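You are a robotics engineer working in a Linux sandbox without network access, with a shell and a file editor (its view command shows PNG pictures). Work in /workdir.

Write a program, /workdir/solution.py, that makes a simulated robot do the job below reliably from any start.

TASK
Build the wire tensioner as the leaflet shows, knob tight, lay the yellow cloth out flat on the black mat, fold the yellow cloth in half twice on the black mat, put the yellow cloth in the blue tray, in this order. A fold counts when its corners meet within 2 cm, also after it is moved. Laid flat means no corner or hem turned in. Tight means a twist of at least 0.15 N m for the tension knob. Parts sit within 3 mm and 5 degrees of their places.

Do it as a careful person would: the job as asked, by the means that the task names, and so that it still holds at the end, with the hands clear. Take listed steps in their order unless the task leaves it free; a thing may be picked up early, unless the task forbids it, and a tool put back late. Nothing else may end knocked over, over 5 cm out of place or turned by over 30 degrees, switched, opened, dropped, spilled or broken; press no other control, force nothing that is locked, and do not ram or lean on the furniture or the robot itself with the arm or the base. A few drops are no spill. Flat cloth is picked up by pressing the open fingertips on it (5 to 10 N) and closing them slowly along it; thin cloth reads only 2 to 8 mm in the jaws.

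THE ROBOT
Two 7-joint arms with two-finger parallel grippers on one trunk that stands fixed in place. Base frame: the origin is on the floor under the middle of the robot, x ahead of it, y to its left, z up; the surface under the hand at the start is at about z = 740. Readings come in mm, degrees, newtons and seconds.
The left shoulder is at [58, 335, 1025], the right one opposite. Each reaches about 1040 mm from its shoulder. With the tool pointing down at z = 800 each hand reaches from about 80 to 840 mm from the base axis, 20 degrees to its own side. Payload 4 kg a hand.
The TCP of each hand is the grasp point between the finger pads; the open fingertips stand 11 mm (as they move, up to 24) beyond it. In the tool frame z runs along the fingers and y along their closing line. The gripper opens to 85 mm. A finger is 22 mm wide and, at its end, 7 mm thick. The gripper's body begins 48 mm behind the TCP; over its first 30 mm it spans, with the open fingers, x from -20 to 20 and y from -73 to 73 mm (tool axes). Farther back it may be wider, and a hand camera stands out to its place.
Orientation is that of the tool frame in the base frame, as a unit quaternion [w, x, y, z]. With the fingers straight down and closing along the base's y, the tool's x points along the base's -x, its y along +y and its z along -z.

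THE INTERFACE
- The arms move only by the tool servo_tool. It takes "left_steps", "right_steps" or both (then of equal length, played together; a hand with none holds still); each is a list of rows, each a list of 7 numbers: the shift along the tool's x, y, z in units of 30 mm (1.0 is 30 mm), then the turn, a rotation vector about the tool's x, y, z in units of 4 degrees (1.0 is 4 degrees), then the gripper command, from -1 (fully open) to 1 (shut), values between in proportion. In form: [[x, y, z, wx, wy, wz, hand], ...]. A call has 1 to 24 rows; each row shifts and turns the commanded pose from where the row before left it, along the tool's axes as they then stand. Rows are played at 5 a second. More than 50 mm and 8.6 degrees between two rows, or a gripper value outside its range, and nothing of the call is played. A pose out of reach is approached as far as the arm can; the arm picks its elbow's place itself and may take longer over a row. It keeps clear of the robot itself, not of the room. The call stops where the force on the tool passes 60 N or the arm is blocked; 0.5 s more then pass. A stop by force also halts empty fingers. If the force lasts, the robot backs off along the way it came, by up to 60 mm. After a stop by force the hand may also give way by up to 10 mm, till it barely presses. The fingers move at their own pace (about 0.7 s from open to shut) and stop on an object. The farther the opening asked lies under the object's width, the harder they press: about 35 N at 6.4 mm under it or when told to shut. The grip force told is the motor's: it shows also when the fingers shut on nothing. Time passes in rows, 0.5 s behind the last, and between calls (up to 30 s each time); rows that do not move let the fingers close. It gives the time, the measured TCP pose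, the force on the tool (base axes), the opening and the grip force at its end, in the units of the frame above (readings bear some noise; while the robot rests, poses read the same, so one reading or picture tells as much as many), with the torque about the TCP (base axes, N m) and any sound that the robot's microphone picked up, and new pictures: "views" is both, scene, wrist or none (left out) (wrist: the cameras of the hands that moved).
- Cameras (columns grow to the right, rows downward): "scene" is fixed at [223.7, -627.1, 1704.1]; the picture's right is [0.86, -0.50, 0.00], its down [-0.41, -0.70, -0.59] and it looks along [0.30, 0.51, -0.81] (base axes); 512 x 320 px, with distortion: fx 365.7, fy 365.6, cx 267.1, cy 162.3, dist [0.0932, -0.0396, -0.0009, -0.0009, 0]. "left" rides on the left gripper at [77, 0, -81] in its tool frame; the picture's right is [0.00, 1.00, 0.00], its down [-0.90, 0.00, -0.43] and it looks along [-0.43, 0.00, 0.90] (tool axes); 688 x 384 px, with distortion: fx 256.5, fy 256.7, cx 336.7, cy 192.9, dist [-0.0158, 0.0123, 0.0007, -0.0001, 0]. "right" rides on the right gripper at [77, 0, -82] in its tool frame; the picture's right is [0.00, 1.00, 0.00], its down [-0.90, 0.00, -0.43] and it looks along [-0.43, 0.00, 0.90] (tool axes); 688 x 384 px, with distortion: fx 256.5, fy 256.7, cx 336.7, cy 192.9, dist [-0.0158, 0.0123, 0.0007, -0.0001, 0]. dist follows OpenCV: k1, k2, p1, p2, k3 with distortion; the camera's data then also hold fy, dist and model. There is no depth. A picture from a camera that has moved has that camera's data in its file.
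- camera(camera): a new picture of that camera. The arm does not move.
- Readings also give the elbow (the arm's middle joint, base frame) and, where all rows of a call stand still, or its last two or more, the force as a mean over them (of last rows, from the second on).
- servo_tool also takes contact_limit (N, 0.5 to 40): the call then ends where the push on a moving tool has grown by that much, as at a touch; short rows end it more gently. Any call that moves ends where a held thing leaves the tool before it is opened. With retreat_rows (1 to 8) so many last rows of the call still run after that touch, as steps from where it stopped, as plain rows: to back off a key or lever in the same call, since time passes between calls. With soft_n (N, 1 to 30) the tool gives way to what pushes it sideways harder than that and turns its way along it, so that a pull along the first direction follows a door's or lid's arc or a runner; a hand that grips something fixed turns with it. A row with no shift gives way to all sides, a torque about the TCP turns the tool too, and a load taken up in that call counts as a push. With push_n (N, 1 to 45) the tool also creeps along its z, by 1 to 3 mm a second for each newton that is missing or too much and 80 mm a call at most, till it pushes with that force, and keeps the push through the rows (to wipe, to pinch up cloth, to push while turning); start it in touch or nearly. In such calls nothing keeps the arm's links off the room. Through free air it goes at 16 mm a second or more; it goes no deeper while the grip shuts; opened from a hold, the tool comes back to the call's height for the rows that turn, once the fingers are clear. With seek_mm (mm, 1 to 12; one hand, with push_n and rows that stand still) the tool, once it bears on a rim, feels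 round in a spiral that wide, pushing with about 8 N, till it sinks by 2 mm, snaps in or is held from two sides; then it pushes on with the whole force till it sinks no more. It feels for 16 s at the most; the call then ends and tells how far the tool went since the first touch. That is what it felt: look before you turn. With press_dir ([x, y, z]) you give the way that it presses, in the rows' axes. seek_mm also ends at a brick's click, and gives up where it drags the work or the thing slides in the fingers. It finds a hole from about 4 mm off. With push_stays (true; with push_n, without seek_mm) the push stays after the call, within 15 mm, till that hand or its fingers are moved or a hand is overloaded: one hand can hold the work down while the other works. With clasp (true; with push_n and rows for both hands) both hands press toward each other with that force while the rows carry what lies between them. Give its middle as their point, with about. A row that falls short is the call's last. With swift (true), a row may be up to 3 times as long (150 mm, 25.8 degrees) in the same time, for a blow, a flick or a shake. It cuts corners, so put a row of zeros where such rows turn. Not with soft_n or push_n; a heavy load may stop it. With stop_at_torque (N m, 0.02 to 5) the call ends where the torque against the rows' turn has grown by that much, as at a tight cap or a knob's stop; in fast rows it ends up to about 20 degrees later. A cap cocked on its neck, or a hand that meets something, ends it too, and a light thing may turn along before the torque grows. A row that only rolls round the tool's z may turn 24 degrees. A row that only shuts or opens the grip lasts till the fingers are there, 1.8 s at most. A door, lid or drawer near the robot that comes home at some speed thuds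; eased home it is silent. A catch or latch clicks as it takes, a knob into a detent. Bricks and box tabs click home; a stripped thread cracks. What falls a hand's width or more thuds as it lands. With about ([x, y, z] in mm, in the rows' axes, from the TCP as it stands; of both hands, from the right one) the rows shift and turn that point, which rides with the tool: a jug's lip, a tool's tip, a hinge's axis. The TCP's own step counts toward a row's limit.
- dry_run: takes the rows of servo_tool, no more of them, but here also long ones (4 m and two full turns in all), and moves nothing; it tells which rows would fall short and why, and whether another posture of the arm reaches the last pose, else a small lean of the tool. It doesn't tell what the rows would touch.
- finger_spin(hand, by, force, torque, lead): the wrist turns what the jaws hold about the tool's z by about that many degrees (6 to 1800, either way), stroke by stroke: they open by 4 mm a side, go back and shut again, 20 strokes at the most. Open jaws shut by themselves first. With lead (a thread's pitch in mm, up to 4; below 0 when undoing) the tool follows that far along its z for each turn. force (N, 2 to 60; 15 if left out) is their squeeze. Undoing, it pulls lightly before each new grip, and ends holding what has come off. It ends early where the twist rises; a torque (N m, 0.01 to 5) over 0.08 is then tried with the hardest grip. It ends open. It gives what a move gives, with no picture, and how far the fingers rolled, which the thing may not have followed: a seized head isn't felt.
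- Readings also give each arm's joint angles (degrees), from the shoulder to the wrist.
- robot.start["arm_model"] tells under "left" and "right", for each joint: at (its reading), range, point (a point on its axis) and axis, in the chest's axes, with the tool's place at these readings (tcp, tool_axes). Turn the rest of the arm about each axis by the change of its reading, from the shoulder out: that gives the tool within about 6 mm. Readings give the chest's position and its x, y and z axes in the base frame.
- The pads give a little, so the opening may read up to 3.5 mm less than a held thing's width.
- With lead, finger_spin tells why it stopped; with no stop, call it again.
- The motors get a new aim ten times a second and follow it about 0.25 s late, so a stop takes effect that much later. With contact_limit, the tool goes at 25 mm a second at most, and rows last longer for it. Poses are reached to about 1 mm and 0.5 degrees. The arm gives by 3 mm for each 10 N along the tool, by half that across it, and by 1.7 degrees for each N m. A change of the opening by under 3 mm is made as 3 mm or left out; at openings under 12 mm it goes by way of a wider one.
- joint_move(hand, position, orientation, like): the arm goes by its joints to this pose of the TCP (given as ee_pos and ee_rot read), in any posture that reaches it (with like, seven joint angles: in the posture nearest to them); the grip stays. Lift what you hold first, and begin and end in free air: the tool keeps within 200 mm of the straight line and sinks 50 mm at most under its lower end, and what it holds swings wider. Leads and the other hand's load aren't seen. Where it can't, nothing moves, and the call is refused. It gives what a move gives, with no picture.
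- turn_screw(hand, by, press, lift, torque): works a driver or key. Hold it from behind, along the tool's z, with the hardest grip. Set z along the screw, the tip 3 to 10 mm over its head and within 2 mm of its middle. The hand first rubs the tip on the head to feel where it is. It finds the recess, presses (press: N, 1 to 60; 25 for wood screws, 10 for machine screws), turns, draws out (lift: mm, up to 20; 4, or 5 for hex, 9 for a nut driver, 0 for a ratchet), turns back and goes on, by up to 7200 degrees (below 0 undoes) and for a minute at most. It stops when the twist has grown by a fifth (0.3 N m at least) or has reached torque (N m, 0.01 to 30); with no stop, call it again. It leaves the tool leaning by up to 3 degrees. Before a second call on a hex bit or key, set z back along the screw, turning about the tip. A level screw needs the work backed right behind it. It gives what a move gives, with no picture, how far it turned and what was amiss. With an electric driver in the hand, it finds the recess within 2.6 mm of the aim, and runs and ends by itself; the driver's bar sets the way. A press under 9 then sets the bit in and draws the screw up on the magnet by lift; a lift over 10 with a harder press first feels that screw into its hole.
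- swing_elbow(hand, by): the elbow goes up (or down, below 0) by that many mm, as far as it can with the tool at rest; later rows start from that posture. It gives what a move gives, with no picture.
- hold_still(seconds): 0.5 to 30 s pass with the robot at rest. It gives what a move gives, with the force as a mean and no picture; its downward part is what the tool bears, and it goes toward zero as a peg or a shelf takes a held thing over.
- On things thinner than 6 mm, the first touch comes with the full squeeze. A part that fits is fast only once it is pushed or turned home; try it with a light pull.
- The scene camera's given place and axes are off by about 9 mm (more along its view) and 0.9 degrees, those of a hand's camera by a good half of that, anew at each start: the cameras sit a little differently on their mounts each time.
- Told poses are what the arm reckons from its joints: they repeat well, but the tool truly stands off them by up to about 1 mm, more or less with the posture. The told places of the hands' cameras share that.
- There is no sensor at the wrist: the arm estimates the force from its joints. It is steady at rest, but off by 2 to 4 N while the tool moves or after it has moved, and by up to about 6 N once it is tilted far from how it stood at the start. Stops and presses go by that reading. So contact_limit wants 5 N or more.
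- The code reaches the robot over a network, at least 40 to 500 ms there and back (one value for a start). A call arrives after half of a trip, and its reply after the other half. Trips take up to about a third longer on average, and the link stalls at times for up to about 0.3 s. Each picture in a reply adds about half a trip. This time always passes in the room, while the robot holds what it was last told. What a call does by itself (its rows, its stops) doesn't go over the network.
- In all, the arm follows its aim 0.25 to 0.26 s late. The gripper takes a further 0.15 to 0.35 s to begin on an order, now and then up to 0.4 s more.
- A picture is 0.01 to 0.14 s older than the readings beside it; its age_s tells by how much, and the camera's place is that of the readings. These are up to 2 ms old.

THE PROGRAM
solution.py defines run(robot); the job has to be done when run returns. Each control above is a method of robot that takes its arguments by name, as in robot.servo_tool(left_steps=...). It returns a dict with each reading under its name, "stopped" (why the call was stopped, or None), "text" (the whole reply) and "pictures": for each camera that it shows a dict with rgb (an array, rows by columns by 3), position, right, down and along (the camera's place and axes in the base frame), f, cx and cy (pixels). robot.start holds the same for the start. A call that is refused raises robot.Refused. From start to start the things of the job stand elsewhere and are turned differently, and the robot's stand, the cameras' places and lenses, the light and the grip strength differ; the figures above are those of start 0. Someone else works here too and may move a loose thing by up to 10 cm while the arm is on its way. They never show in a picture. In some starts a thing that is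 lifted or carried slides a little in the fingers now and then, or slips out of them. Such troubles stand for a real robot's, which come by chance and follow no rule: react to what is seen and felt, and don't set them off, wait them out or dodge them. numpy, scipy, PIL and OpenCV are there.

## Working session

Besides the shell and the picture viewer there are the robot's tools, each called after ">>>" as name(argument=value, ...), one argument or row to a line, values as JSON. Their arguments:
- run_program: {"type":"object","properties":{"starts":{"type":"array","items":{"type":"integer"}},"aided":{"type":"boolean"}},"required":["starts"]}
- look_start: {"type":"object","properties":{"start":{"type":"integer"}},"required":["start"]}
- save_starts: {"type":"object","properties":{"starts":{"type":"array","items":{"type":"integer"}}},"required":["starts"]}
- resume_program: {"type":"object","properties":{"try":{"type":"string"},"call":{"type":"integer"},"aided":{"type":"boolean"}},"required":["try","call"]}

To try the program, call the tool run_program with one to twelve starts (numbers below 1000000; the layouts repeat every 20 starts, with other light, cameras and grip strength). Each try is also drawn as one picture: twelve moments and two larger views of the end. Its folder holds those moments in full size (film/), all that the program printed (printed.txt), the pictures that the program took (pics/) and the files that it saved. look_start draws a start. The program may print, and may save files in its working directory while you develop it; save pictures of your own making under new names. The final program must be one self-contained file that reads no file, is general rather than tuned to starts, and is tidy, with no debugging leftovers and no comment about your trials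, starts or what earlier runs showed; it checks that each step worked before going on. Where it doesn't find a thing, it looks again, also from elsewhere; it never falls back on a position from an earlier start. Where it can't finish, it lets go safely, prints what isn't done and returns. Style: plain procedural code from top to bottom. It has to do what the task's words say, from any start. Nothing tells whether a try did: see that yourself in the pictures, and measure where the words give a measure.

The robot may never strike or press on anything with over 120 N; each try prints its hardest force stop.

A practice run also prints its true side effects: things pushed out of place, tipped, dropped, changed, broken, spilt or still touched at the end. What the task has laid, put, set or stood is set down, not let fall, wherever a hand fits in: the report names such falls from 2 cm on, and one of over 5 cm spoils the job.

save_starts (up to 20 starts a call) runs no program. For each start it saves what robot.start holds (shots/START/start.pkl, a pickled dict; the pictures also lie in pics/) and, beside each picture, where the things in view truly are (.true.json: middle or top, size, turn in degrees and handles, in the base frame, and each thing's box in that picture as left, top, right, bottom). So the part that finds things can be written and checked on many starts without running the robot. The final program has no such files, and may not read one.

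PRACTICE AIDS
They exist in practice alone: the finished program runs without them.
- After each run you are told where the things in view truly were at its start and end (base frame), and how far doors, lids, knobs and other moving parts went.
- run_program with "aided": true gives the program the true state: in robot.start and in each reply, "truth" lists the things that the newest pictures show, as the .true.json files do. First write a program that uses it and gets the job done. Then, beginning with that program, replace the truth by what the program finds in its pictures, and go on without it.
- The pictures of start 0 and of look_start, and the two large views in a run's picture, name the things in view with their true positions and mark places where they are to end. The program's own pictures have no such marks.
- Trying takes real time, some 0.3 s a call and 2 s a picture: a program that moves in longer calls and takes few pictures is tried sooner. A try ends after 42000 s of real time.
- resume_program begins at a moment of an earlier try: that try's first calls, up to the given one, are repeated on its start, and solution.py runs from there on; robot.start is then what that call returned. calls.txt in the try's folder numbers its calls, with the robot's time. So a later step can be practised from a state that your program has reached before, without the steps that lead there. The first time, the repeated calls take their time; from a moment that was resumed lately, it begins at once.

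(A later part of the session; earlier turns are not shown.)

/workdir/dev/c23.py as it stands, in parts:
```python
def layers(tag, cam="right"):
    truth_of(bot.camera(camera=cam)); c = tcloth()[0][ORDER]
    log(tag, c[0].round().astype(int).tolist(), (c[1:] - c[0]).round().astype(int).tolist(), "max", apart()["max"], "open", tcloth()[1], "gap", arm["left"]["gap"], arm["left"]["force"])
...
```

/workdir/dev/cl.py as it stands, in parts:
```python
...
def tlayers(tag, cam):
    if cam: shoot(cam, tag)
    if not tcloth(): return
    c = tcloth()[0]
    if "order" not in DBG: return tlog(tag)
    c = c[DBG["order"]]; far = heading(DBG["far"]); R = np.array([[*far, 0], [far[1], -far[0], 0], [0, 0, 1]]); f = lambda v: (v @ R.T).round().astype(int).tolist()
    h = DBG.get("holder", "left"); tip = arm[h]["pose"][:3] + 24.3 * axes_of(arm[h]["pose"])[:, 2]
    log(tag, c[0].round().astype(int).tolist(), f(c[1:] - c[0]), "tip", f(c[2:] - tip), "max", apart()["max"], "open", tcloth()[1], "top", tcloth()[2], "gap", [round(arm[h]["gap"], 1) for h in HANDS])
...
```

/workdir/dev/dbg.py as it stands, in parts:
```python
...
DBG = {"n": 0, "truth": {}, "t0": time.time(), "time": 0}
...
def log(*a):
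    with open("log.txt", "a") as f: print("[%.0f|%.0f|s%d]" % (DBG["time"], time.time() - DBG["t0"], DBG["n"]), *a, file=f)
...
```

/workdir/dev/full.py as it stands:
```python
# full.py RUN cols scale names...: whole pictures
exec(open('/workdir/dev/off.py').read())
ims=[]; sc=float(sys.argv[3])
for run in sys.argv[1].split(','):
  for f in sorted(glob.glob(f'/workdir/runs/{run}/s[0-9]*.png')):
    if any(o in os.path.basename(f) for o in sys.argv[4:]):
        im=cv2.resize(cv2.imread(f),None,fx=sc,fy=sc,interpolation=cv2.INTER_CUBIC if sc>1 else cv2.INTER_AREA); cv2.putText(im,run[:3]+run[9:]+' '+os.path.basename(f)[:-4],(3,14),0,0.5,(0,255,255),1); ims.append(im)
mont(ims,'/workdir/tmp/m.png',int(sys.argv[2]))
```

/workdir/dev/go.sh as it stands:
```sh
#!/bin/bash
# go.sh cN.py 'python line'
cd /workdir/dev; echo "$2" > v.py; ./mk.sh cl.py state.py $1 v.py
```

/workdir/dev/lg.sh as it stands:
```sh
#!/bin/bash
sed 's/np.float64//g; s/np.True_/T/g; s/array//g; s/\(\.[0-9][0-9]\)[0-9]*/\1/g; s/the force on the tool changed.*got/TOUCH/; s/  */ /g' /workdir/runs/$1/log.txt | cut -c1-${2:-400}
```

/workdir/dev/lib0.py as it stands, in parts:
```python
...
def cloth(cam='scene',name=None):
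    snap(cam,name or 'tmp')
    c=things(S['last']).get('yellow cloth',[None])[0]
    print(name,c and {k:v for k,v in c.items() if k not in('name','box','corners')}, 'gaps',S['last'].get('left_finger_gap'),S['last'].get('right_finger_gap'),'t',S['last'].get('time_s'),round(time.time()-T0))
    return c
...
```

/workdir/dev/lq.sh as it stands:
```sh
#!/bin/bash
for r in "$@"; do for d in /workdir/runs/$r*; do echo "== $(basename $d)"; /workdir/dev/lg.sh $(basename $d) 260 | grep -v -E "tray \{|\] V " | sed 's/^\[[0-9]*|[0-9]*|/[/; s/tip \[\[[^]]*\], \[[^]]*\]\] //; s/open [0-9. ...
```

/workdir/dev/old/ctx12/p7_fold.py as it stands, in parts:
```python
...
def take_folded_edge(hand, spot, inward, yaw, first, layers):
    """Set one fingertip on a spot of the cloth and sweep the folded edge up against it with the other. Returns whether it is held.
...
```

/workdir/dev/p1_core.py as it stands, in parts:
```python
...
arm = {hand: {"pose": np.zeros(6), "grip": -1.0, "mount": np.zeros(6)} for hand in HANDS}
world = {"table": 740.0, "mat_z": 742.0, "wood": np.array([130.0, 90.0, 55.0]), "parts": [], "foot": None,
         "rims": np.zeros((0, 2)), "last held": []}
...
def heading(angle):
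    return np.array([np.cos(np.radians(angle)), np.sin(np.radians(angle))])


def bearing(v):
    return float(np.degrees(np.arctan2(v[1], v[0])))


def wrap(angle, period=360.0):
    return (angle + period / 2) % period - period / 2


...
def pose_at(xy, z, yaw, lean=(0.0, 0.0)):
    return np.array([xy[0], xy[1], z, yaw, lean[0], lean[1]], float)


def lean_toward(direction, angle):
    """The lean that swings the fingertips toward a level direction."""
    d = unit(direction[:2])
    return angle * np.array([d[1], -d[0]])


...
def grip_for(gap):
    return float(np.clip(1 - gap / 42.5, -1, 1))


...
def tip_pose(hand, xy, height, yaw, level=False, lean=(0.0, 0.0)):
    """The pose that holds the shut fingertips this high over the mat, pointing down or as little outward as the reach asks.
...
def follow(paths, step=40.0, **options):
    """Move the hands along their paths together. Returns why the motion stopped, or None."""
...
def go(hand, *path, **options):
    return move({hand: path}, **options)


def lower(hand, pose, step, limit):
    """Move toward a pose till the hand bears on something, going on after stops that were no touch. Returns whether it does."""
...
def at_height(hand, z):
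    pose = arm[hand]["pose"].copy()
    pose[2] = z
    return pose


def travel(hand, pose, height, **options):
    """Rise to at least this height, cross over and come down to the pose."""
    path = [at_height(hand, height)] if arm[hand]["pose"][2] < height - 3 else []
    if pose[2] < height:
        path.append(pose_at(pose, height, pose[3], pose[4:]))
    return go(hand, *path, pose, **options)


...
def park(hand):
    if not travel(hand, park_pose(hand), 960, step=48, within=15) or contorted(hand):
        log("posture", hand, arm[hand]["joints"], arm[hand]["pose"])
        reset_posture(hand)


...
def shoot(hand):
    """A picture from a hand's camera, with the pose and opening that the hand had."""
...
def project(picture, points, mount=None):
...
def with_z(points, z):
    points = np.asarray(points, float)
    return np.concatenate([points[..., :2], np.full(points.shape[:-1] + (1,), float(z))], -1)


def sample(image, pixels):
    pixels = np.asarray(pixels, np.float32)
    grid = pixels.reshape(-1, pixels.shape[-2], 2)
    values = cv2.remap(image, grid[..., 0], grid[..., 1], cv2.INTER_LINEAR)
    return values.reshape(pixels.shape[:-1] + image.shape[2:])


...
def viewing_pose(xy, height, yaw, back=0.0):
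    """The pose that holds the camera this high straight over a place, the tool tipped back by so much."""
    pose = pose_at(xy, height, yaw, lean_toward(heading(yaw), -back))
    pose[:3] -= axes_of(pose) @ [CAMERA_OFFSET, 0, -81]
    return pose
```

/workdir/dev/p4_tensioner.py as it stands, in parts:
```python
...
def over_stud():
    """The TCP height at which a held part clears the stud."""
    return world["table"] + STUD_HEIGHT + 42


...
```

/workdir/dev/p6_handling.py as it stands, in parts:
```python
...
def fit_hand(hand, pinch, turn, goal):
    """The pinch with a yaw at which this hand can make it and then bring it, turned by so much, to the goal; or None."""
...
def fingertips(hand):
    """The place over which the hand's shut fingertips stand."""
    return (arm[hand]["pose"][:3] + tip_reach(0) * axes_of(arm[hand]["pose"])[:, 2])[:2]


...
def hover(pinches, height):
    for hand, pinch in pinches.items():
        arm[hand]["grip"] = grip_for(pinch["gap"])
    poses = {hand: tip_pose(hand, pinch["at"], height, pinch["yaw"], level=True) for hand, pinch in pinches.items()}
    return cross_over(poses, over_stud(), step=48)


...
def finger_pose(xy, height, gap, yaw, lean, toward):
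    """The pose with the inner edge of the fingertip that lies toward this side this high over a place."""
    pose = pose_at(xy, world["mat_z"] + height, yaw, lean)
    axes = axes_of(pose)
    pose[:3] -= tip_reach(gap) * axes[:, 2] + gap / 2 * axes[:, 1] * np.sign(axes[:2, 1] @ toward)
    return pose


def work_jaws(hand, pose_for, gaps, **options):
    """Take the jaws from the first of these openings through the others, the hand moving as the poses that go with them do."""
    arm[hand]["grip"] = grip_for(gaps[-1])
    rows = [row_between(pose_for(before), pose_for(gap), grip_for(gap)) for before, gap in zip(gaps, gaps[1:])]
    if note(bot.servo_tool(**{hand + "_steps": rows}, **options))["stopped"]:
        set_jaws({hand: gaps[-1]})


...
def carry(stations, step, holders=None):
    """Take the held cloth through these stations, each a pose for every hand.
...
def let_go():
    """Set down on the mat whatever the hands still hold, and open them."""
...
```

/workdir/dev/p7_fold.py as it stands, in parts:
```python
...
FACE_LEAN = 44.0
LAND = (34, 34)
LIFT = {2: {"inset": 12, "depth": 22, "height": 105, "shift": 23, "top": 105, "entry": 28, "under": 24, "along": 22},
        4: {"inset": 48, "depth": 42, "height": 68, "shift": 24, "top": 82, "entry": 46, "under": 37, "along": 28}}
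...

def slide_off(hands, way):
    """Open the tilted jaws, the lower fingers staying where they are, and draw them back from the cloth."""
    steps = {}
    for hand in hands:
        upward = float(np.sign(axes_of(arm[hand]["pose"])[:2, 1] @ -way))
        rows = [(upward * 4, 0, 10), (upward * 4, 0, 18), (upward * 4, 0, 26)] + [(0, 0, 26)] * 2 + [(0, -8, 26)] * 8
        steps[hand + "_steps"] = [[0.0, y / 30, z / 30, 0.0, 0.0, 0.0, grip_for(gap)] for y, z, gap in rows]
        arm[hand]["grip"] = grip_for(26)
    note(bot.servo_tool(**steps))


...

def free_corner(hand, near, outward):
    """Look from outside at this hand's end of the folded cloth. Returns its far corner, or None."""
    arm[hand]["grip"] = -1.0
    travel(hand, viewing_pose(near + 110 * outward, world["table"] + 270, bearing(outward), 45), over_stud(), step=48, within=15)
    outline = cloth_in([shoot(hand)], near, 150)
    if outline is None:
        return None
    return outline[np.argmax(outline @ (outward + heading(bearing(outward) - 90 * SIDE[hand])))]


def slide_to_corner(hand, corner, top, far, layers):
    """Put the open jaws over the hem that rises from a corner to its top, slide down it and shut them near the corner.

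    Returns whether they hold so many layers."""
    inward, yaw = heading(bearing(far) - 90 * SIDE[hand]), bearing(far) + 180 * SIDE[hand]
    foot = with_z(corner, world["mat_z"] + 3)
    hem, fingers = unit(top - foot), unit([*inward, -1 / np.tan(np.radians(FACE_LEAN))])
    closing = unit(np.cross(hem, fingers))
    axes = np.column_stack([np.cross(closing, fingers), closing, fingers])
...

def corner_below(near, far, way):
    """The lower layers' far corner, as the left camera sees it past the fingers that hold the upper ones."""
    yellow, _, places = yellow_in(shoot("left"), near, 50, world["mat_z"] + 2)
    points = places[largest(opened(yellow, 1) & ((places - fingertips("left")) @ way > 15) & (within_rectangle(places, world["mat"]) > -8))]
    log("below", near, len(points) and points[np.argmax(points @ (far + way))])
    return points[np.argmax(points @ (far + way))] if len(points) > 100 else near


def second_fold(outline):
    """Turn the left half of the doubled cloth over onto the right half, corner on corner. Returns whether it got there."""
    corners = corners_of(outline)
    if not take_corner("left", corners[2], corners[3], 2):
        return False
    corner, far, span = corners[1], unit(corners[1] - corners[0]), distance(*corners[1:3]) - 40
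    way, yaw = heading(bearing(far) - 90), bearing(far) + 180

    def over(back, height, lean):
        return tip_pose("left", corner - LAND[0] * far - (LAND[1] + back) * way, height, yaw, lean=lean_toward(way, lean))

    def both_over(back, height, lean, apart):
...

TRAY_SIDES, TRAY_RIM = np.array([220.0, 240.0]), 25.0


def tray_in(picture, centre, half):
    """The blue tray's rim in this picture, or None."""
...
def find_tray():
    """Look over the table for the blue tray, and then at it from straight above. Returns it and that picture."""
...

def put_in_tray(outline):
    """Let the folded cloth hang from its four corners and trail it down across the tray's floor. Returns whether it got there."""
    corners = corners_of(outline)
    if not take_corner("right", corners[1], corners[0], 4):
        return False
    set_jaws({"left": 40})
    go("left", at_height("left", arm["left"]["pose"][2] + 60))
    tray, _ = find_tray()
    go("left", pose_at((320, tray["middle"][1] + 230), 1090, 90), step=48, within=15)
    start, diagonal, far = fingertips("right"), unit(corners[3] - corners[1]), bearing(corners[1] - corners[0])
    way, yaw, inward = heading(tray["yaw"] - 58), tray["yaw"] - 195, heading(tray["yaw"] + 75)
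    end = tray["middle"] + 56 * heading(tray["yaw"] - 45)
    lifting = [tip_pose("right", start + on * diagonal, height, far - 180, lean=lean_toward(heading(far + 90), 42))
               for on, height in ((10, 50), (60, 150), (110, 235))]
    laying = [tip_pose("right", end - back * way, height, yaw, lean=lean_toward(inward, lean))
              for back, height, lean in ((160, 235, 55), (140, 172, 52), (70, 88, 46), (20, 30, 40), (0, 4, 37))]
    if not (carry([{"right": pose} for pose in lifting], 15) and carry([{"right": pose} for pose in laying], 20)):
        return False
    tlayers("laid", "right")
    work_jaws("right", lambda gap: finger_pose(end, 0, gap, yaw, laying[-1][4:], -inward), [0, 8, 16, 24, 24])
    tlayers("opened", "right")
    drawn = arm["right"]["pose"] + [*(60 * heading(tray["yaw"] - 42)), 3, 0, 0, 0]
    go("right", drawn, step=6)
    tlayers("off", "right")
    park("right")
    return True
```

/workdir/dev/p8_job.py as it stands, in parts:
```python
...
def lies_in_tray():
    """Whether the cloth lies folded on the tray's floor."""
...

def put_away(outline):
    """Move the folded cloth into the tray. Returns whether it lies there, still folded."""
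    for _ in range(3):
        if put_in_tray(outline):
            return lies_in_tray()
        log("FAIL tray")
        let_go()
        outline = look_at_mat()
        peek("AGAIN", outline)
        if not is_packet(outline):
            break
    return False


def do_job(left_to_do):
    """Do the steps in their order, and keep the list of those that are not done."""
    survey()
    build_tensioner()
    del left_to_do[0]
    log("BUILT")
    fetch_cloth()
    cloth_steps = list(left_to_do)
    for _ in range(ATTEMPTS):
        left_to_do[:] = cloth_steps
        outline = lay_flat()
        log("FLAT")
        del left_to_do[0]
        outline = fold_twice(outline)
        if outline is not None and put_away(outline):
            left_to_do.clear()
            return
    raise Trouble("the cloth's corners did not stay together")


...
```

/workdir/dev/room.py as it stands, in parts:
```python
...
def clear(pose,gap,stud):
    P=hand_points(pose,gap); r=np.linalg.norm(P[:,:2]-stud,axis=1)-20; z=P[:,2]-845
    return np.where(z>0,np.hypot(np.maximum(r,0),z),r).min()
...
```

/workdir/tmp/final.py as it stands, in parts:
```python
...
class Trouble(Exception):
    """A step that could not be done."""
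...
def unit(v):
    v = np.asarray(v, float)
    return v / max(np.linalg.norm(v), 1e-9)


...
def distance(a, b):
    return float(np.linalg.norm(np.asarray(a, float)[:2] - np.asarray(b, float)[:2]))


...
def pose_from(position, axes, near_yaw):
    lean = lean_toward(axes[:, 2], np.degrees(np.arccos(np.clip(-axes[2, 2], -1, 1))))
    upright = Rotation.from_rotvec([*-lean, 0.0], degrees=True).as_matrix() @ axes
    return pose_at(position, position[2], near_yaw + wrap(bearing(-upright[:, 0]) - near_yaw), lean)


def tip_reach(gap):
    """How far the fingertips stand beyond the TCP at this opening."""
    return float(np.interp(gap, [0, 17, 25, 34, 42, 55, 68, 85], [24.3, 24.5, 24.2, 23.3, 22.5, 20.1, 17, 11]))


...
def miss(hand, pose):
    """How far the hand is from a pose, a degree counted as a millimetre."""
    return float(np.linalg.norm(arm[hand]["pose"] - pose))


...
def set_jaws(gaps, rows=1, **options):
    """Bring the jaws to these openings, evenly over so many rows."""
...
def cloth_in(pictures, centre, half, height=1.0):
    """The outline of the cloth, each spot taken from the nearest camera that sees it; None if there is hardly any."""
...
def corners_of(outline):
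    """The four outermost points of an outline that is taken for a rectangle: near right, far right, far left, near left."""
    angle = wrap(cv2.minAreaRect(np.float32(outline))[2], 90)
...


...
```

```bash
cd /workdir/dev; cat > c43.py <<'E'
E = dict(over=45, out=24.5, below=27, gap=60, skew=8, on=22, shut=33)
def table_edge():
    mat = world["mat"]; ahead = heading(mat["yaw"])
    spot = mat["middle"] - mat["sides"][0] / 2 * ahead
    arm["right"]["grip"] = -1.0
    travel("right", viewing_pose(spot, world["table"] + 260, -180, 20), over_stud(), step=48, within=15)
    picture = shoot("right")
    places = spot - np.arange(6, 90, 0.5)[:, None, None] * ahead + np.arange(-60, 60, 2)[:, None] * heading(mat["yaw"] + 90)
    red, _, blue = np.median(sample(picture["rgb"].astype(np.float32), project(picture, with_z(places, world["table"]))), axis=1).T
    warm = red - blue
    end = np.argmax(warm < 0.6 * np.median(warm[:20]))
    log("edge", places[end].mean(0), warm[::6].round())
    return places[end].mean(0)
def slide_to_edge(outline, edge):
    corners, ahead = corners_of(outline), heading(world["mat"]["yaw"])
    far = bearing(corners[1] - corners[0]); turn = wrap(world["mat"]["yaw"] - 90 - E["skew"] - far)
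    at = corners[1] + 81 * heading(far + 130); goal = edge - E["over"] * ahead + 81 * heading(far + turn + 130)
    pinch = fit_hand("right", {"at": at, "line": far, "gap": 50}, turn, goal); log(pinch, turn, goal)
    hover({"right": pinch}, 40)
    lower("right", tip_pose("right", at, -4, pinch["yaw"], level=True), 5, 7); tlayers("pressed", "right")
    p = arm["right"]["pose"]; q = pose_at(goal, p[2], p[3] + turn)
    log(follow({"right": [p] * 3 + [q + (*(50 * ahead), 0, 0, 0, 0), q]}, 18, push_n=6)); DBG["far"] += turn; tlayers("slid", "right")
    go("right", at_height("right", p[2] + 100))
    arm["right"]["grip"] = -1.0
    near = edge - E["over"] * ahead
    travel("right", viewing_pose(near, world["table"] + 260, -180, 20), over_stud(), step=48, within=15)
    outline = cloth_in([shoot("right")], near, 200); tlayers("over", None)
    corner = corners_of(outline)[0]; log("corner", corner, near)
    park("right")
    return corner
def take_overhang(corner, edge):
    ahead, way, yaw = heading(world["mat"]["yaw"]), heading(world["mat"]["yaw"] + 90), world["mat"]["yaw"] + 180
    hem = edge - E["out"] * ahead + ((corner - edge) @ way) * way; DBG["holder"] = "left"
    def pose(on, height, gap=E["gap"]):
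        return finger_pose(hem + on * way, height, gap, yaw, lean_toward(way, FACE_LEAN), -way)
    arm["left"]["grip"] = grip_for(E["gap"])
    log(travel("left", pose(-15, 25), over_stud(), step=48), arm["left"]["joints"])
    log(lower("left", pose(-15, -E["below"]), 5, 12)); tlayers("down", "left")
    go("left", pose(E["on"], -E["below"]), step=6); tlayers("under", "left")
    go("left", pose(E["shut"], 6), step=5); tlayers("up", "left")
    work_jaws("left", lambda gap: pose(E["shut"], 6, gap), [E["gap"], 50, 40, 30, 20, 10, 0, 0, 0]); tlayers("shut", "left")
def lay(tray):
    start, diagonal, here = fingertips("left"), heading(world["mat"]["yaw"] + 40), arm["left"]["pose"]
    way, yaw, inward = heading(tray["yaw"] - 122), tray["yaw"] + 195, heading(tray["yaw"] + 105)
    end = tray["middle"] + 56 * heading(tray["yaw"] - 135)
    lifting = [tip_pose("left", start + on * diagonal, height, here[3], lean=here[4:]) for on, height in ((10, 50), (60, 150), (110, 235))]
    laying = [tip_pose("left", end - back * way, height, yaw, lean=lean_toward(inward, lean))
              for back, height, lean in ((160, 235, 55), (140, 172, 52), (70, 88, 46), (20, 30, 40), (0, 4, 37))]
    log(carry([{"left": pose} for pose in lifting], 15)); tlayers("hang", "left")
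    log(carry([{"left": pose} for pose in laying], 20), arm["left"]["joints"])
    tlayers("laid", "left")
    work_jaws("left", lambda gap: finger_pose(end, 0, gap, yaw, laying[-1][4:], -inward), [0, 8, 16, 24, 24])
    tlayers("opened", "left")
    go("left", arm["left"]["pose"] + [*(60 * heading(tray["yaw"] - 138)), 3, 0, 0, 0], step=6)
    tlayers("off", "left")
def edge_job(outline):
    park("right"); tray, _ = find_tray(); park("left")
    edge = table_edge()
    corner = slide_to_edge(outline, edge)
    take_overhang(corner, edge)
    lay(tray); find_tray(); tlayers("TRAY", None)
E
./go.sh "c38.py c43.py" 'V = "edge_job(outline)"'; sed -i 's/s\/tip \\\[\\\[\[^\]\]\*\\\], \\\[\[^\]\]\*\\\]\\\] \/\/; //; s/cut -c1-130/cut -c1-190/' lq.sh; cat lq.sh; sed -n 186,198p p1_core.py
```

```text
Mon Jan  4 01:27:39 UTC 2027
#!/bin/bash
for r in "$@"; do for d in /workdir/runs/$r*; do echo "== $(basename $d)"; /workdir/dev/lg.sh $(basename $d) 260 | grep -v -E "tray \{|\] V " | sed 's/^\[[0-9]*|[0-9]*|/[/; s/open [0-9.]* //' | cut -c1-190; done; done


def lower(hand, pose, step, limit):
    """Move toward a pose till the hand bears on something, going on after stops that were no touch. Returns whether it does."""
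    for _ in range(4):
        before = arm[hand]["pose"].copy()
        if not follow({hand: [pose]}, step, contact_limit=limit):
            return False
        if miss(hand, before) < 2.5 or miss(hand, pose) < 5:
            break
    return True
```

>>> resume_program(
  try="076_start72",
  call=464,
  aided=true,
)

```text
start 72: the program ran to its end; ended at 985 s after 40 calls; force stops 0; side effects: none; picture: runs/094_start72/film.png
truly, at the start (base frame, mm): tensioner foot middle [411.0, -223.0, 791.0], turned -16.0 degrees; pressure disc middle [368.0, -351.0, 744.0], turned -94.0 degrees; felt pad middle [426.0, -445.0, 745.0], turned -41.0 degrees; felt pad middle [451.0, -339.0, 745.0], turned -40.0 degrees; pressure disc middle [633.0, -401.0, 744.0], turned -124.0 degrees; buffer sleeve middle [563.0, -366.0, 751.0], turned 67.0 degrees; thrust collar middle [556.0, -221.0, 744.0], turned -55.0 degrees; tension knob middle [513.0, -309.0, 748.0], turned 173.0 degrees; yellow cloth middle [759.0, 366.0, 760.0], its own corners [[760.0, 447.0, 781.0], [656.0, 399.0, 745.0], [736.0, 269.0, 776.0], [841.0, 322.0, 745.0]], 25% lying open; black mat top [495.0, 50.0, 742.0], turned -90.0 degrees; tray top [417.0, 417.0, 744.0], turned -96.0 degrees; blue tray middle [417.0, 417.0, 752.0], turned -96.0 degrees
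truly, at the end (base frame, mm): tensioner foot middle [411.0, -223.0, 791.0], turned -15.0 degrees; pressure disc middle [411.0, -223.0, 766.0], turned -90.0 degrees; felt pad middle [411.0, -222.0, 775.0], turned -32.0 degrees; pressure disc middle [411.0, -223.0, 794.0], turned -110.0 degrees; buffer sleeve middle [411.0, -222.0, 809.0], turned 71.0 degrees; tension knob middle [411.0, -223.0, 837.0], turned 140.0 degrees; yellow cloth middle [435.0, 434.0, 754.0], its own corners [[371.0, 351.0, 745.0], [381.0, 352.0, 746.0], [362.0, 352.0, 747.0], [375.0, 355.0, 749.0]], 25% lying open; black mat top [495.0, 50.0, 742.0], turned -90.0 degrees; tray top [417.0, 418.0, 744.0], turned -96.0 degrees; blue tray middle [417.0, 418.0, 752.0], turned -96.0 degrees; white tub middle [757.0, 366.0, 760.0], turned -59.0 degrees
```

```bash
cd /workdir/dev; ./lq.sh 094; python3 full.py 094_start72 3 0.85 slid slide_to down under _up shut hang laid opened off s016 s017 s018
```

```text
== 094_start72
[s2] start [596, -71, 743] [[1, -6, 2], [-3, 5, 7], [-4, -9, 6]] tip [[101, 10, -252], [100, -4, -253]] max 14 top 770.0 gap [84.8, 85.1]
[s4] edge [259.5 48. ] [61. 62. 62. 62. 63. 63. 64. 46. 11. 7. 6. 8. 8. 8. 8. 5. 6. 6. 5. 5. 3. 5. 5. 5. 6. 6. 6. 7.]
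[s4] {'at': ([527.6, -33.2]), 'line': 17.84, 'gap': 50, 'yaw': (-72.15)} -115.84 [283.2 90.9]
[s5] pressed [596, -71, 743] [[1, -7, 2], [-3, 5, 7], [-4, -9, 6]] tip [[49, 63, 8], [48, 49, 7]] max 14 top 769.0 gap [84.8, 51.2]
[s5] None
[s6] slid [225, 43, 727] [[0, -6, 5], [-2, 7, 4], [-6, -5, 11]] tip [[54, 60, -11], [50, 47, -4]] max 15 top 769.0 gap [84.8, 50.6]
[s6] !! stopped in row 1 (right hand): the arm was blocked (arm near the robot's body); the commanded pose is now the measured one
[s7] over [230, 43, 718] [[0, -4, 8], [-2, 8, 4], [-4, -2, 14]] tip [[-4, -44, -152], [-7, -54, -142]] max 15 top 769.0 gap [84.8, 85.1]
[s7] corner [220.1 47.2] [214.5 48. ]
[s7] posture right [ -66.4 56. -118.9 98.2 49.7 108.4 42.5] [ 381.1 -429.6 1059.6 -89.8 0.2 0.1]
[s7] True [ 73.5 54.1 4.6 88. 10.7 80.2 -75.4]
[s7] False
[s8] down [230, 43, 719] [[0, -4, 7], [-2, 8, 3], [-4, -2, 13]] tip [[13, 11, -10], [11, 0, 0]] max 15 top 769.0 gap [60.2, 85.1]
[s9] under [226, 57, 730] [[1, -7, 3], [10, 9, 20], [8, -4, 25]] tip [[48, 12, 18], [45, 0, 23]] max 26 top 769.0 gap [60.2, 85.1]
[s10] up [229, 67, 776] [[6, -7, 2], [2, 5, 10], [3, -7, 7]] tip [[41, 5, 20], [42, -7, 17]] max 15 top 786.0 gap [60.2, 85.1]
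[s11] shut [229, 57, 770] [[1, -8, 3], [2, 7, 3], [-1, -7, 5]] tip [[25, 9, 25], [22, -4, 27]] max 15 top 777.0 gap [3.8, 85.1]
[s11] True
[s12] hang [314, 128, 1004] [[1, -7, 4], [3, 8, 4], [0, -7, 5]] tip [[26, 10, 25], [23, -5, 26]] max 15 top 1009.0 gap [3.8, 85.1]
[s12] True [ 33.8 45.8 15.3 120.8 33.7 39.8 -61. ]
[s13] laid [372, 362, 776] [[-1, -8, 3], [3, 7, 3], [-2, -7, 4]] tip [[24, 6, 27], [19, -7, 28]] max 15 top 786.0 gap [3.8, 85.1]
[s14] opened [372, 364, 777] [[0, -7, 2], [3, 11, 1], [-3, -1, 4]] tip [[30, 7, 19], [24, -4, 22]] max 18 top 783.0 gap [23.7, 85.1]
[s15] off [371, 351, 745] [[-2, -10, 1], [0, 9, 2], [-5, -3, 4]] tip [[0, -39, -15], [-5, -51, -13]] max 19 top 778.0 gap [23.7, 85.1]
[s16] TRAY [371, 351, 745] [[-2, -10, 1], [0, 9, 2], [-5, -3, 4]] tip [[111, 49, -267], [106, 37, -265]] max 19 top 778.0 gap [85.1, 85.1]
```

View /workdir/tmp/m.png

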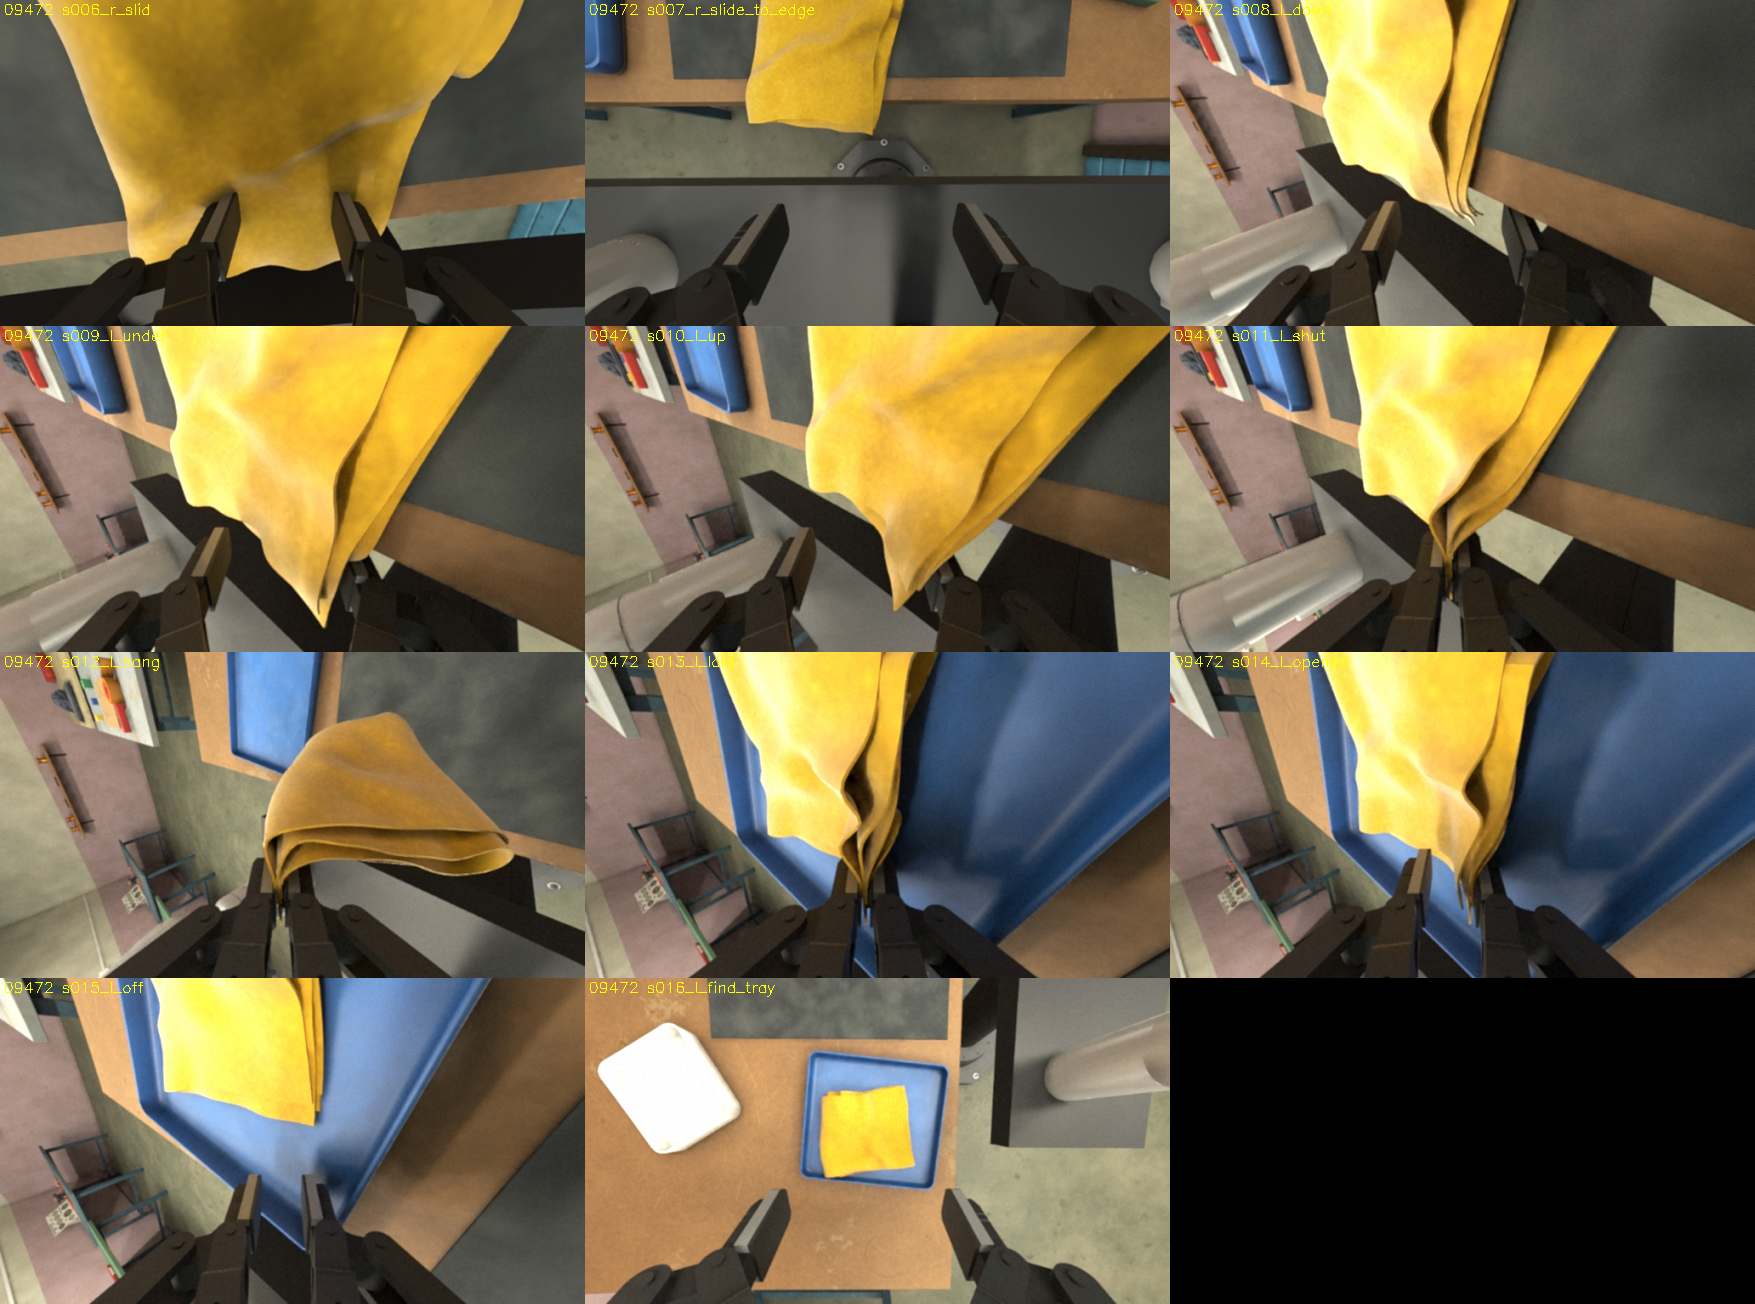

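```bash
cd /workdir/dev
cat ed.py; python3 - <<'E'
exec(open('/workdir/dev/ed.py').read())
f='/workdir/dev/p7_fold.py'; s=open(f).read()
a=s.index('LIFT = {2:'); b=s.index('def slide_off')
s=s[:a]+'\n\n'+s[b:]
a=s.index('def slide_to_corner'); b=s.index('def corner_below')
s=s[:a]+'''def slide_to_corner(corner, top, far):
    """Put the left hand's open jaws over the hem that rises from a corner to its top, slide down it and shut them near the corner.

    Returns whether they hold both layers."""
    inward, yaw = heading(bearing(far) - 90), bearing(far) + 180
    foot = with_z(corner, world["mat_z"] + 3)
    hem, fingers = unit(top - foot), unit([*inward, -1 / np.tan(np.radians(FACE_LEAN))])
    closing = unit(np.cross(hem, fingers))
    axes = np.column_stack([np.cross(closing, fingers), closing, fingers])

    def on_hem(gap, depth=28):
        return pose_from(foot + 53 / hem[2] * hem - 12 * closing + (depth - tip_reach(gap)) * fingers, axes, yaw)

    def at_corner(gap):
        return finger_pose(corner - 22 * far + 24 * inward, 8, gap, yaw, lean_toward(inward, FACE_LEAN), -inward)

    arm["left"]["grip"] = grip_for(70)
    if not (go("left", on_hem(70, -65), on_hem(70, -30)) and go("left", on_hem(70), step=8)):
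        log("under missed", on_hem(70), arm["left"]["pose"], arm["left"]["joints"])
        return False
    tlayers("under", "left")
    work_jaws("left", on_hem, [70, 60, 50, 40, 30, 30])
    if not go("left", at_corner(30), step=6):
        log("slide missed", at_corner(30), arm["left"]["pose"], arm["left"]["joints"])
        return False
    tlayers("slid", "left")
    work_jaws("left", at_corner, [30, 20, 10, 0, 0, 0])
    tlayers("shut", "left")
    return 1.55 < arm["left"]["gap"] < 12


def take_corner(free, creased):
    """Raise the crease's left end with the right hand, so that the left hand can take the free corner by its faces.

    Returns whether it holds both layers there. If not, both hands have let go."""
    far = unit(free - creased)
    inward, yaw = heading(bearing(far) - 90), bearing(far) - 90
    spot, shift = creased + 12 * inward + 22 * far, 23 * far + 22 * inward
    raised = tip_pose("right", spot + shift, 105, yaw, lean=lean_toward(far, 22) + lean_toward(inward, -20))
    park("left")
    held = take_folded_edge("right", spot, far, yaw, 44, 2)
    if held and carry([{"right": raised}], 12) and arm["right"]["gap"] > 1.3:
        corner = free_corner(free - 30 * far - 20 * inward, -inward)
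        tlayers("raised", None)
        if corner is not None and distance(corner, free) < 80:
            if slide_to_corner(corner, with_z(creased + shift + 22 * far, world["mat_z"] + 105), far):
                return True
            slide_off(["left"], -inward)
            park("left")
    if held:
        go("right", tip_pose("right", spot - 11 * far, 12, yaw), step=12)
    set_jaws({"right": 44})
    return False


'''+s[b:]
a=s.index('def free_corner'); b=s.index('def slide_to_corner')
s=s[:a]+'''def free_corner(near, outward):
    """Look from outside at the left end of the doubled cloth. Returns its far corner, or None."""
    arm["left"]["grip"] = -1.0
    travel("left", viewing_pose(near + 110 * outward, world["table"] + 270, bearing(outward), 45), over_stud(), step=48, within=15)
    outline = cloth_in([shoot("left")], near, 150)
    return None if outline is None else outline[np.argmax(outline @ heading(bearing(outward) - 45))]


'''+s[b:]
s=s.replace('take_corner("left", corners[2], corners[3], 2)','take_corner(corners[2], corners[3])')
a=s.index('def put_in_tray')
s=s[:a]+'''def look_down_on(xy):
    """A picture from the left camera, from straight above a place near the table's edge."""
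    arm["left"]["grip"] = -1.0
    travel("left", viewing_pose(xy, world["table"] + 280, 60, 15), over_stud(), step=48, within=15)
    return shoot("left")


def find_edge():
    """The spot on the table's near edge, in front of the mat, at which the left hand has room to lean along that edge."""
    mat = world["mat"]
    ahead, left = heading(mat["yaw"]), heading(mat["yaw"] + 90)
    spot = mat["middle"] - mat["sides"][0] / 2 * ahead + min(15, 50 - mat["middle"][1]) * left
    picture = look_down_on(spot - 60 * left)
    places = spot - np.arange(6, 120, 0.5)[:, None, None] * ahead - np.arange(0, 120, 2)[:, None] * left
    red, _, blue = np.median(sample(np.float32(picture["rgb"]), project(picture, with_z(places, world["table"]))), axis=1).T
    beyond = red - blue < 0.6 * np.median((red - blue)[:20])
    log("edge", places[np.argmax(beyond), 0], (red - blue)[:80:6].round())
    if beyond[:20].any() or not beyond.any():
        raise Trouble("the table's edge was not found")
    edge = places[np.argmax(beyond), 0]
    world["rims"] = np.vstack([world["rims"], edge + np.arange(-300, 300, 5)[:, None] * left])
    return edge


def slide_to_edge(outline, which, edge):
    """Press the fingertips on the folded cloth near one of its corners and slide it till that corner juts out over the table's edge."""
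    corners, ahead = corners_of(outline), heading(world["mat"]["yaw"])
    hem = bearing(corners[which] - corners[which - 1])
    turn = wrap(world["mat"]["yaw"] - 98 - hem)
    spot, goal = corners[which] + 81 * heading(hem + 130), edge - OVERHANG * ahead + 81 * heading(hem + turn + 130)
    press = fit_hand("left", {"at": spot, "line": hem, "gap": 50}, turn, goal + 70 * ahead)
    if press and hover({"left": press}, 40):
        lower("left", tip_pose("left", spot, -4, press["yaw"], level=True), 5, 7)
        first = arm["left"]["pose"]
        last = pose_at(goal, first[2], first[3] + turn)
        follow({"left": [first] * 3 + [pose_at(0.2 * spot + 0.8 * goal, *last[2:4]), last]}, 18, push_n=6)
        DBG["far"] += turn; DBG["holder"] = "left"; tlayers("slid", "left")
    else: log("no slide", press)


def take_overhang(corner, edge):
    """Dip the lower finger beside the table's edge, bring it up under the corner that juts out and shut the jaws on its faces."""
    ahead, left, yaw = heading(world["mat"]["yaw"]), heading(world["mat"]["yaw"] + 90), world["mat"]["yaw"] + 180
    hem = edge - 24.5 * ahead + ((corner - edge) @ left) * left

    def under(depth, height, gap=70):
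        return finger_pose(hem + depth * left, height, gap, yaw, lean_toward(left, FACE_LEAN), -left)

    arm["left"]["grip"] = grip_for(70)
    if not travel("left", under(-18, 25), over_stud(), step=48):
        log("no dip", arm["left"]["pose"], arm["left"]["joints"])
        return False
    if lower("left", under(-18, -36), 5, 14) and miss("left", under(-18, -36)) > 12:
        log("dip stopped", arm["left"]["pose"], arm["left"]["force"])
        return False
    tlayers("down", "left")
    go("left", under(24, -36), step=6)
    tlayers("under", "left")
    go("left", under(33, 6), step=5)
    tlayers("up", "left")
    work_jaws("left", lambda gap: under(33, 6, gap), [70, 60, 50, 40, 30, 20, 10, 0, 0, 0])
    tlayers("shut", "left")
    return arm["left"]["gap"] > 2


def lay_in_tray(tray):
    """Let the folded cloth hang from its four corners and trail it down across the tray's floor. Returns whether it got there."""
    start, here, diagonal = fingertips("left"), arm["left"]["pose"], heading(world["mat"]["yaw"] + 40)
    lifting = [(start + on * diagonal, height) for on, height in ((15, 50), (65, 150), (110, 235))] + [(tray["middle"] + (50, -260), 235)]
    if not carry([{"left": tip_pose("left", xy, height, here[3], lean=here[4:])} for xy, height in lifting], 18):
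        return False
    seen = tray_in(shoot("left"), tray["middle"], 300)
    log("tray again", seen); tlayers("hang", None)
    if seen and distance(seen["middle"], tray["middle"]) > 12:
        tray = seen
    way, yaw, inward = heading(tray["yaw"] - 122), tray["yaw"] + 195, heading(tray["yaw"] + 105)
    end = tray["middle"] + 56 * heading(tray["yaw"] - 135)
    laying = [tip_pose("left", end - back * way, height, yaw, lean=lean_toward(inward, lean))
              for back, height, lean in ((160, 235, 55), (140, 172, 52), (70, 88, 46), (20, 30, 40), (0, 4, 37))]
    if not carry([{"left": pose} for pose in laying], 20):
        return False
    tlayers("laid", "left")
    work_jaws("left", lambda gap: finger_pose(end, 0, gap, yaw, laying[-1][4:], -inward), [0, 8, 16, 24, 24])
    tlayers("opened", "left")
    go("left", arm["left"]["pose"] + [*(60 * heading(tray["yaw"] - 138)), 3, 0, 0, 0], step=6)
    tlayers("off", "left")
    return True


def put_in_tray(outline):
    """Take the folded cloth by its free corners at the table's edge and lay it in the tray. Returns whether it got there."""
    park("right")
    tray, edge, which = find_tray()[0], find_edge(), 1
    for _ in range(3):
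        slide_to_edge(outline, which, edge)
        outline, which = cloth_in([look_down_on(edge)], edge, 260), 0
        tlayers("over", None)
        if outline is None:
            break
        corner = corners_of(outline)[0]
        log("corner", corner - edge)
        if distance(corner, edge) > 120:
            break
        if (edge - corner) @ heading(world["mat"]["yaw"]) > 22:
            if take_overhang(corner, edge):
                return lay_in_tray(tray)
            slide_off(["left"], heading(world["mat"]["yaw"] - 90))
    return False
'''
s=s.replace('TRAY_SIDES, TRAY_RIM = np.array([220.0, 240.0]), 25.0\n','TRAY_SIDES, TRAY_RIM = np.array([220.0, 240.0]), 25.0\nOVERHANG = 42.0\n')
open(f,'w').write(s)
f='/workdir/dev/p8_job.py'; s=open(f).read()
a=s.index('def put_away'); b=s.index('def do_job')
s=s[:a]+s[b:]
s=s.replace('''        if outline is not None and put_away(outline):
            left_to_do.clear()
            return
''','''        if outline is not None and put_in_tray(outline) and lies_in_tray():
            left_to_do.clear()
            return
        let_go()
''')
open(f,'w').write(s)
E
sed -i 's/def grip4.*//; /log(take_corner("right"/d' c38.py; ./go.sh "c38.py" 'V = "tray_job(outline)"'
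```

```text
def sub(f,a,b):
    s=open(f).read(); assert s.count(a)==1,(f,a,s.count(a)); open(f,'w').write(s.replace(a,b))
def between(f,a,b,new):
    s=open(f).read(); i=s.index(a); j=s.index(b,i) if b else len(s); open(f,'w').write(s[:i]+new+s[j:])
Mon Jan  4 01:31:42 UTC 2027
```

>>> resume_program(
  try="076_start74",
  call=404,
  aided=true,
)

```text
start 74: the program ran to its end; ended at 790 s after 37 calls; force stops 0; side effects: none; picture: runs/095_start74/film.png
truly, at the start (base frame, mm): tensioner foot middle [469.0, -342.0, 791.0], turned -137.0 degrees; pressure disc middle [577.0, -414.0, 744.0], turned 88.0 degrees; felt pad middle [513.0, -531.0, 745.0], turned 113.0 degrees; felt pad middle [735.0, -361.0, 745.0], turned 47.0 degrees; pressure disc middle [594.0, -339.0, 744.0], turned -137.0 degrees; buffer sleeve middle [679.0, -408.0, 751.0], turned -51.0 degrees; thrust collar middle [675.0, -245.0, 744.0], turned 8.0 degrees; tension knob middle [735.0, -263.0, 748.0], turned -120.0 degrees; yellow cloth middle [756.0, 369.0, 760.0], its own corners [[794.0, 441.0, 781.0], [679.0, 446.0, 745.0], [692.0, 293.0, 776.0], [810.0, 292.0, 745.0]], 25% lying open; black mat top [595.0, 0.0, 742.0], turned -90.0 degrees; tray top [526.0, 374.0, 744.0], turned -86.0 degrees; blue tray middle [526.0, 374.0, 752.0], turned -86.0 degrees
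truly, at the end (base frame, mm): tensioner foot middle [470.0, -342.0, 791.0], turned -137.0 degrees; pressure disc middle [471.0, -342.0, 766.0], turned 85.0 degrees; felt pad middle [471.0, -342.0, 775.0], turned 51.0 degrees; pressure disc middle [470.0, -342.0, 794.0], turned -135.0 degrees; tension knob middle [470.0, -342.0, 837.0], turned -165.0 degrees; yellow cloth middle [545.0, 386.0, 753.0], its own corners [[506.0, 294.0, 746.0], [515.0, 296.0, 748.0], [496.0, 295.0, 745.0], [502.0, 294.0, 747.0]], 25% lying open; black mat top [595.0, 0.0, 742.0], turned -90.0 degrees; tray top [526.0, 374.0, 744.0], turned -86.0 degrees; blue tray middle [526.0, 374.0, 752.0], turned -86.0 degrees; white tub middle [753.0, 370.0, 760.0], turned -86.0 degrees
```

>>> resume_program(
  try="068_start62",
  call=134,
  aided=true,
)

```text
start 62: the program ran to its end; ended at 351 s after 37 calls; force stops 0; side effects: none; picture: runs/096_start62/film.png
truly, at the start (base frame, mm): tensioner foot middle [730.0, -352.0, 791.0], turned -84.0 degrees; pressure disc middle [565.0, -306.0, 744.0], turned -170.0 degrees; felt pad middle [549.0, -450.0, 745.0], turned -151.0 degrees; felt pad middle [720.0, -216.0, 745.0], turned -149.0 degrees; pressure disc middle [447.0, -293.0, 744.0], turned -89.0 degrees; buffer sleeve middle [615.0, -361.0, 751.0], turned -172.0 degrees; thrust collar middle [632.0, -200.0, 744.0], turned -26.0 degrees; tension knob middle [371.0, -294.0, 748.0], turned -21.0 degrees; yellow cloth middle [722.0, 377.0, 760.0], its own corners [[750.0, 453.0, 781.0], [636.0, 443.0, 745.0], [669.0, 293.0, 776.0], [785.0, 308.0, 745.0]], 25% lying open; black mat top [545.0, 50.0, 742.0], turned -90.0 degrees; tray top [473.0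, 447.0, 744.0], turned -84.0 degrees; blue tray middle [473.0, 447.0, 752.0], turned -84.0 degrees
truly, at the end (base frame, mm): tensioner foot middle [730.0, -352.0, 791.0], turned -84.0 degrees; pressure disc middle [565.0, -306.0, 744.0], turned -170.0 degrees; felt pad middle [549.0, -450.0, 745.0], turned -151.0 degrees; felt pad middle [720.0, -216.0, 745.0], turned -149.0 degrees; pressure disc middle [447.0, -293.0, 744.0], turned -89.0 degrees; buffer sleeve middle [615.0, -361.0, 751.0], turned -172.0 degrees; thrust collar middle [632.0, -200.0, 744.0], turned -26.0 degrees; tension knob middle [371.0, -294.0, 748.0], turned -21.0 degrees; yellow cloth middle [494.0, 460.0, 753.0], its own corners [[441.0, 369.0, 746.0], [451.0, 371.0, 745.0], [453.0, 369.0, 754.0], [451.0, 362.0, 746.0]], 26% lying open; black mat top [545.0, 50.0, 742.0], turned -90.0 degrees; tray top [473.0, 447.0, 744.0], turned -84.0 degrees; blue tray middle [473.0, 447.0, 752.0], turned -84.0 degrees; white tub middle [720.0, 377.0, 760.0], turned -79.0 degrees
```

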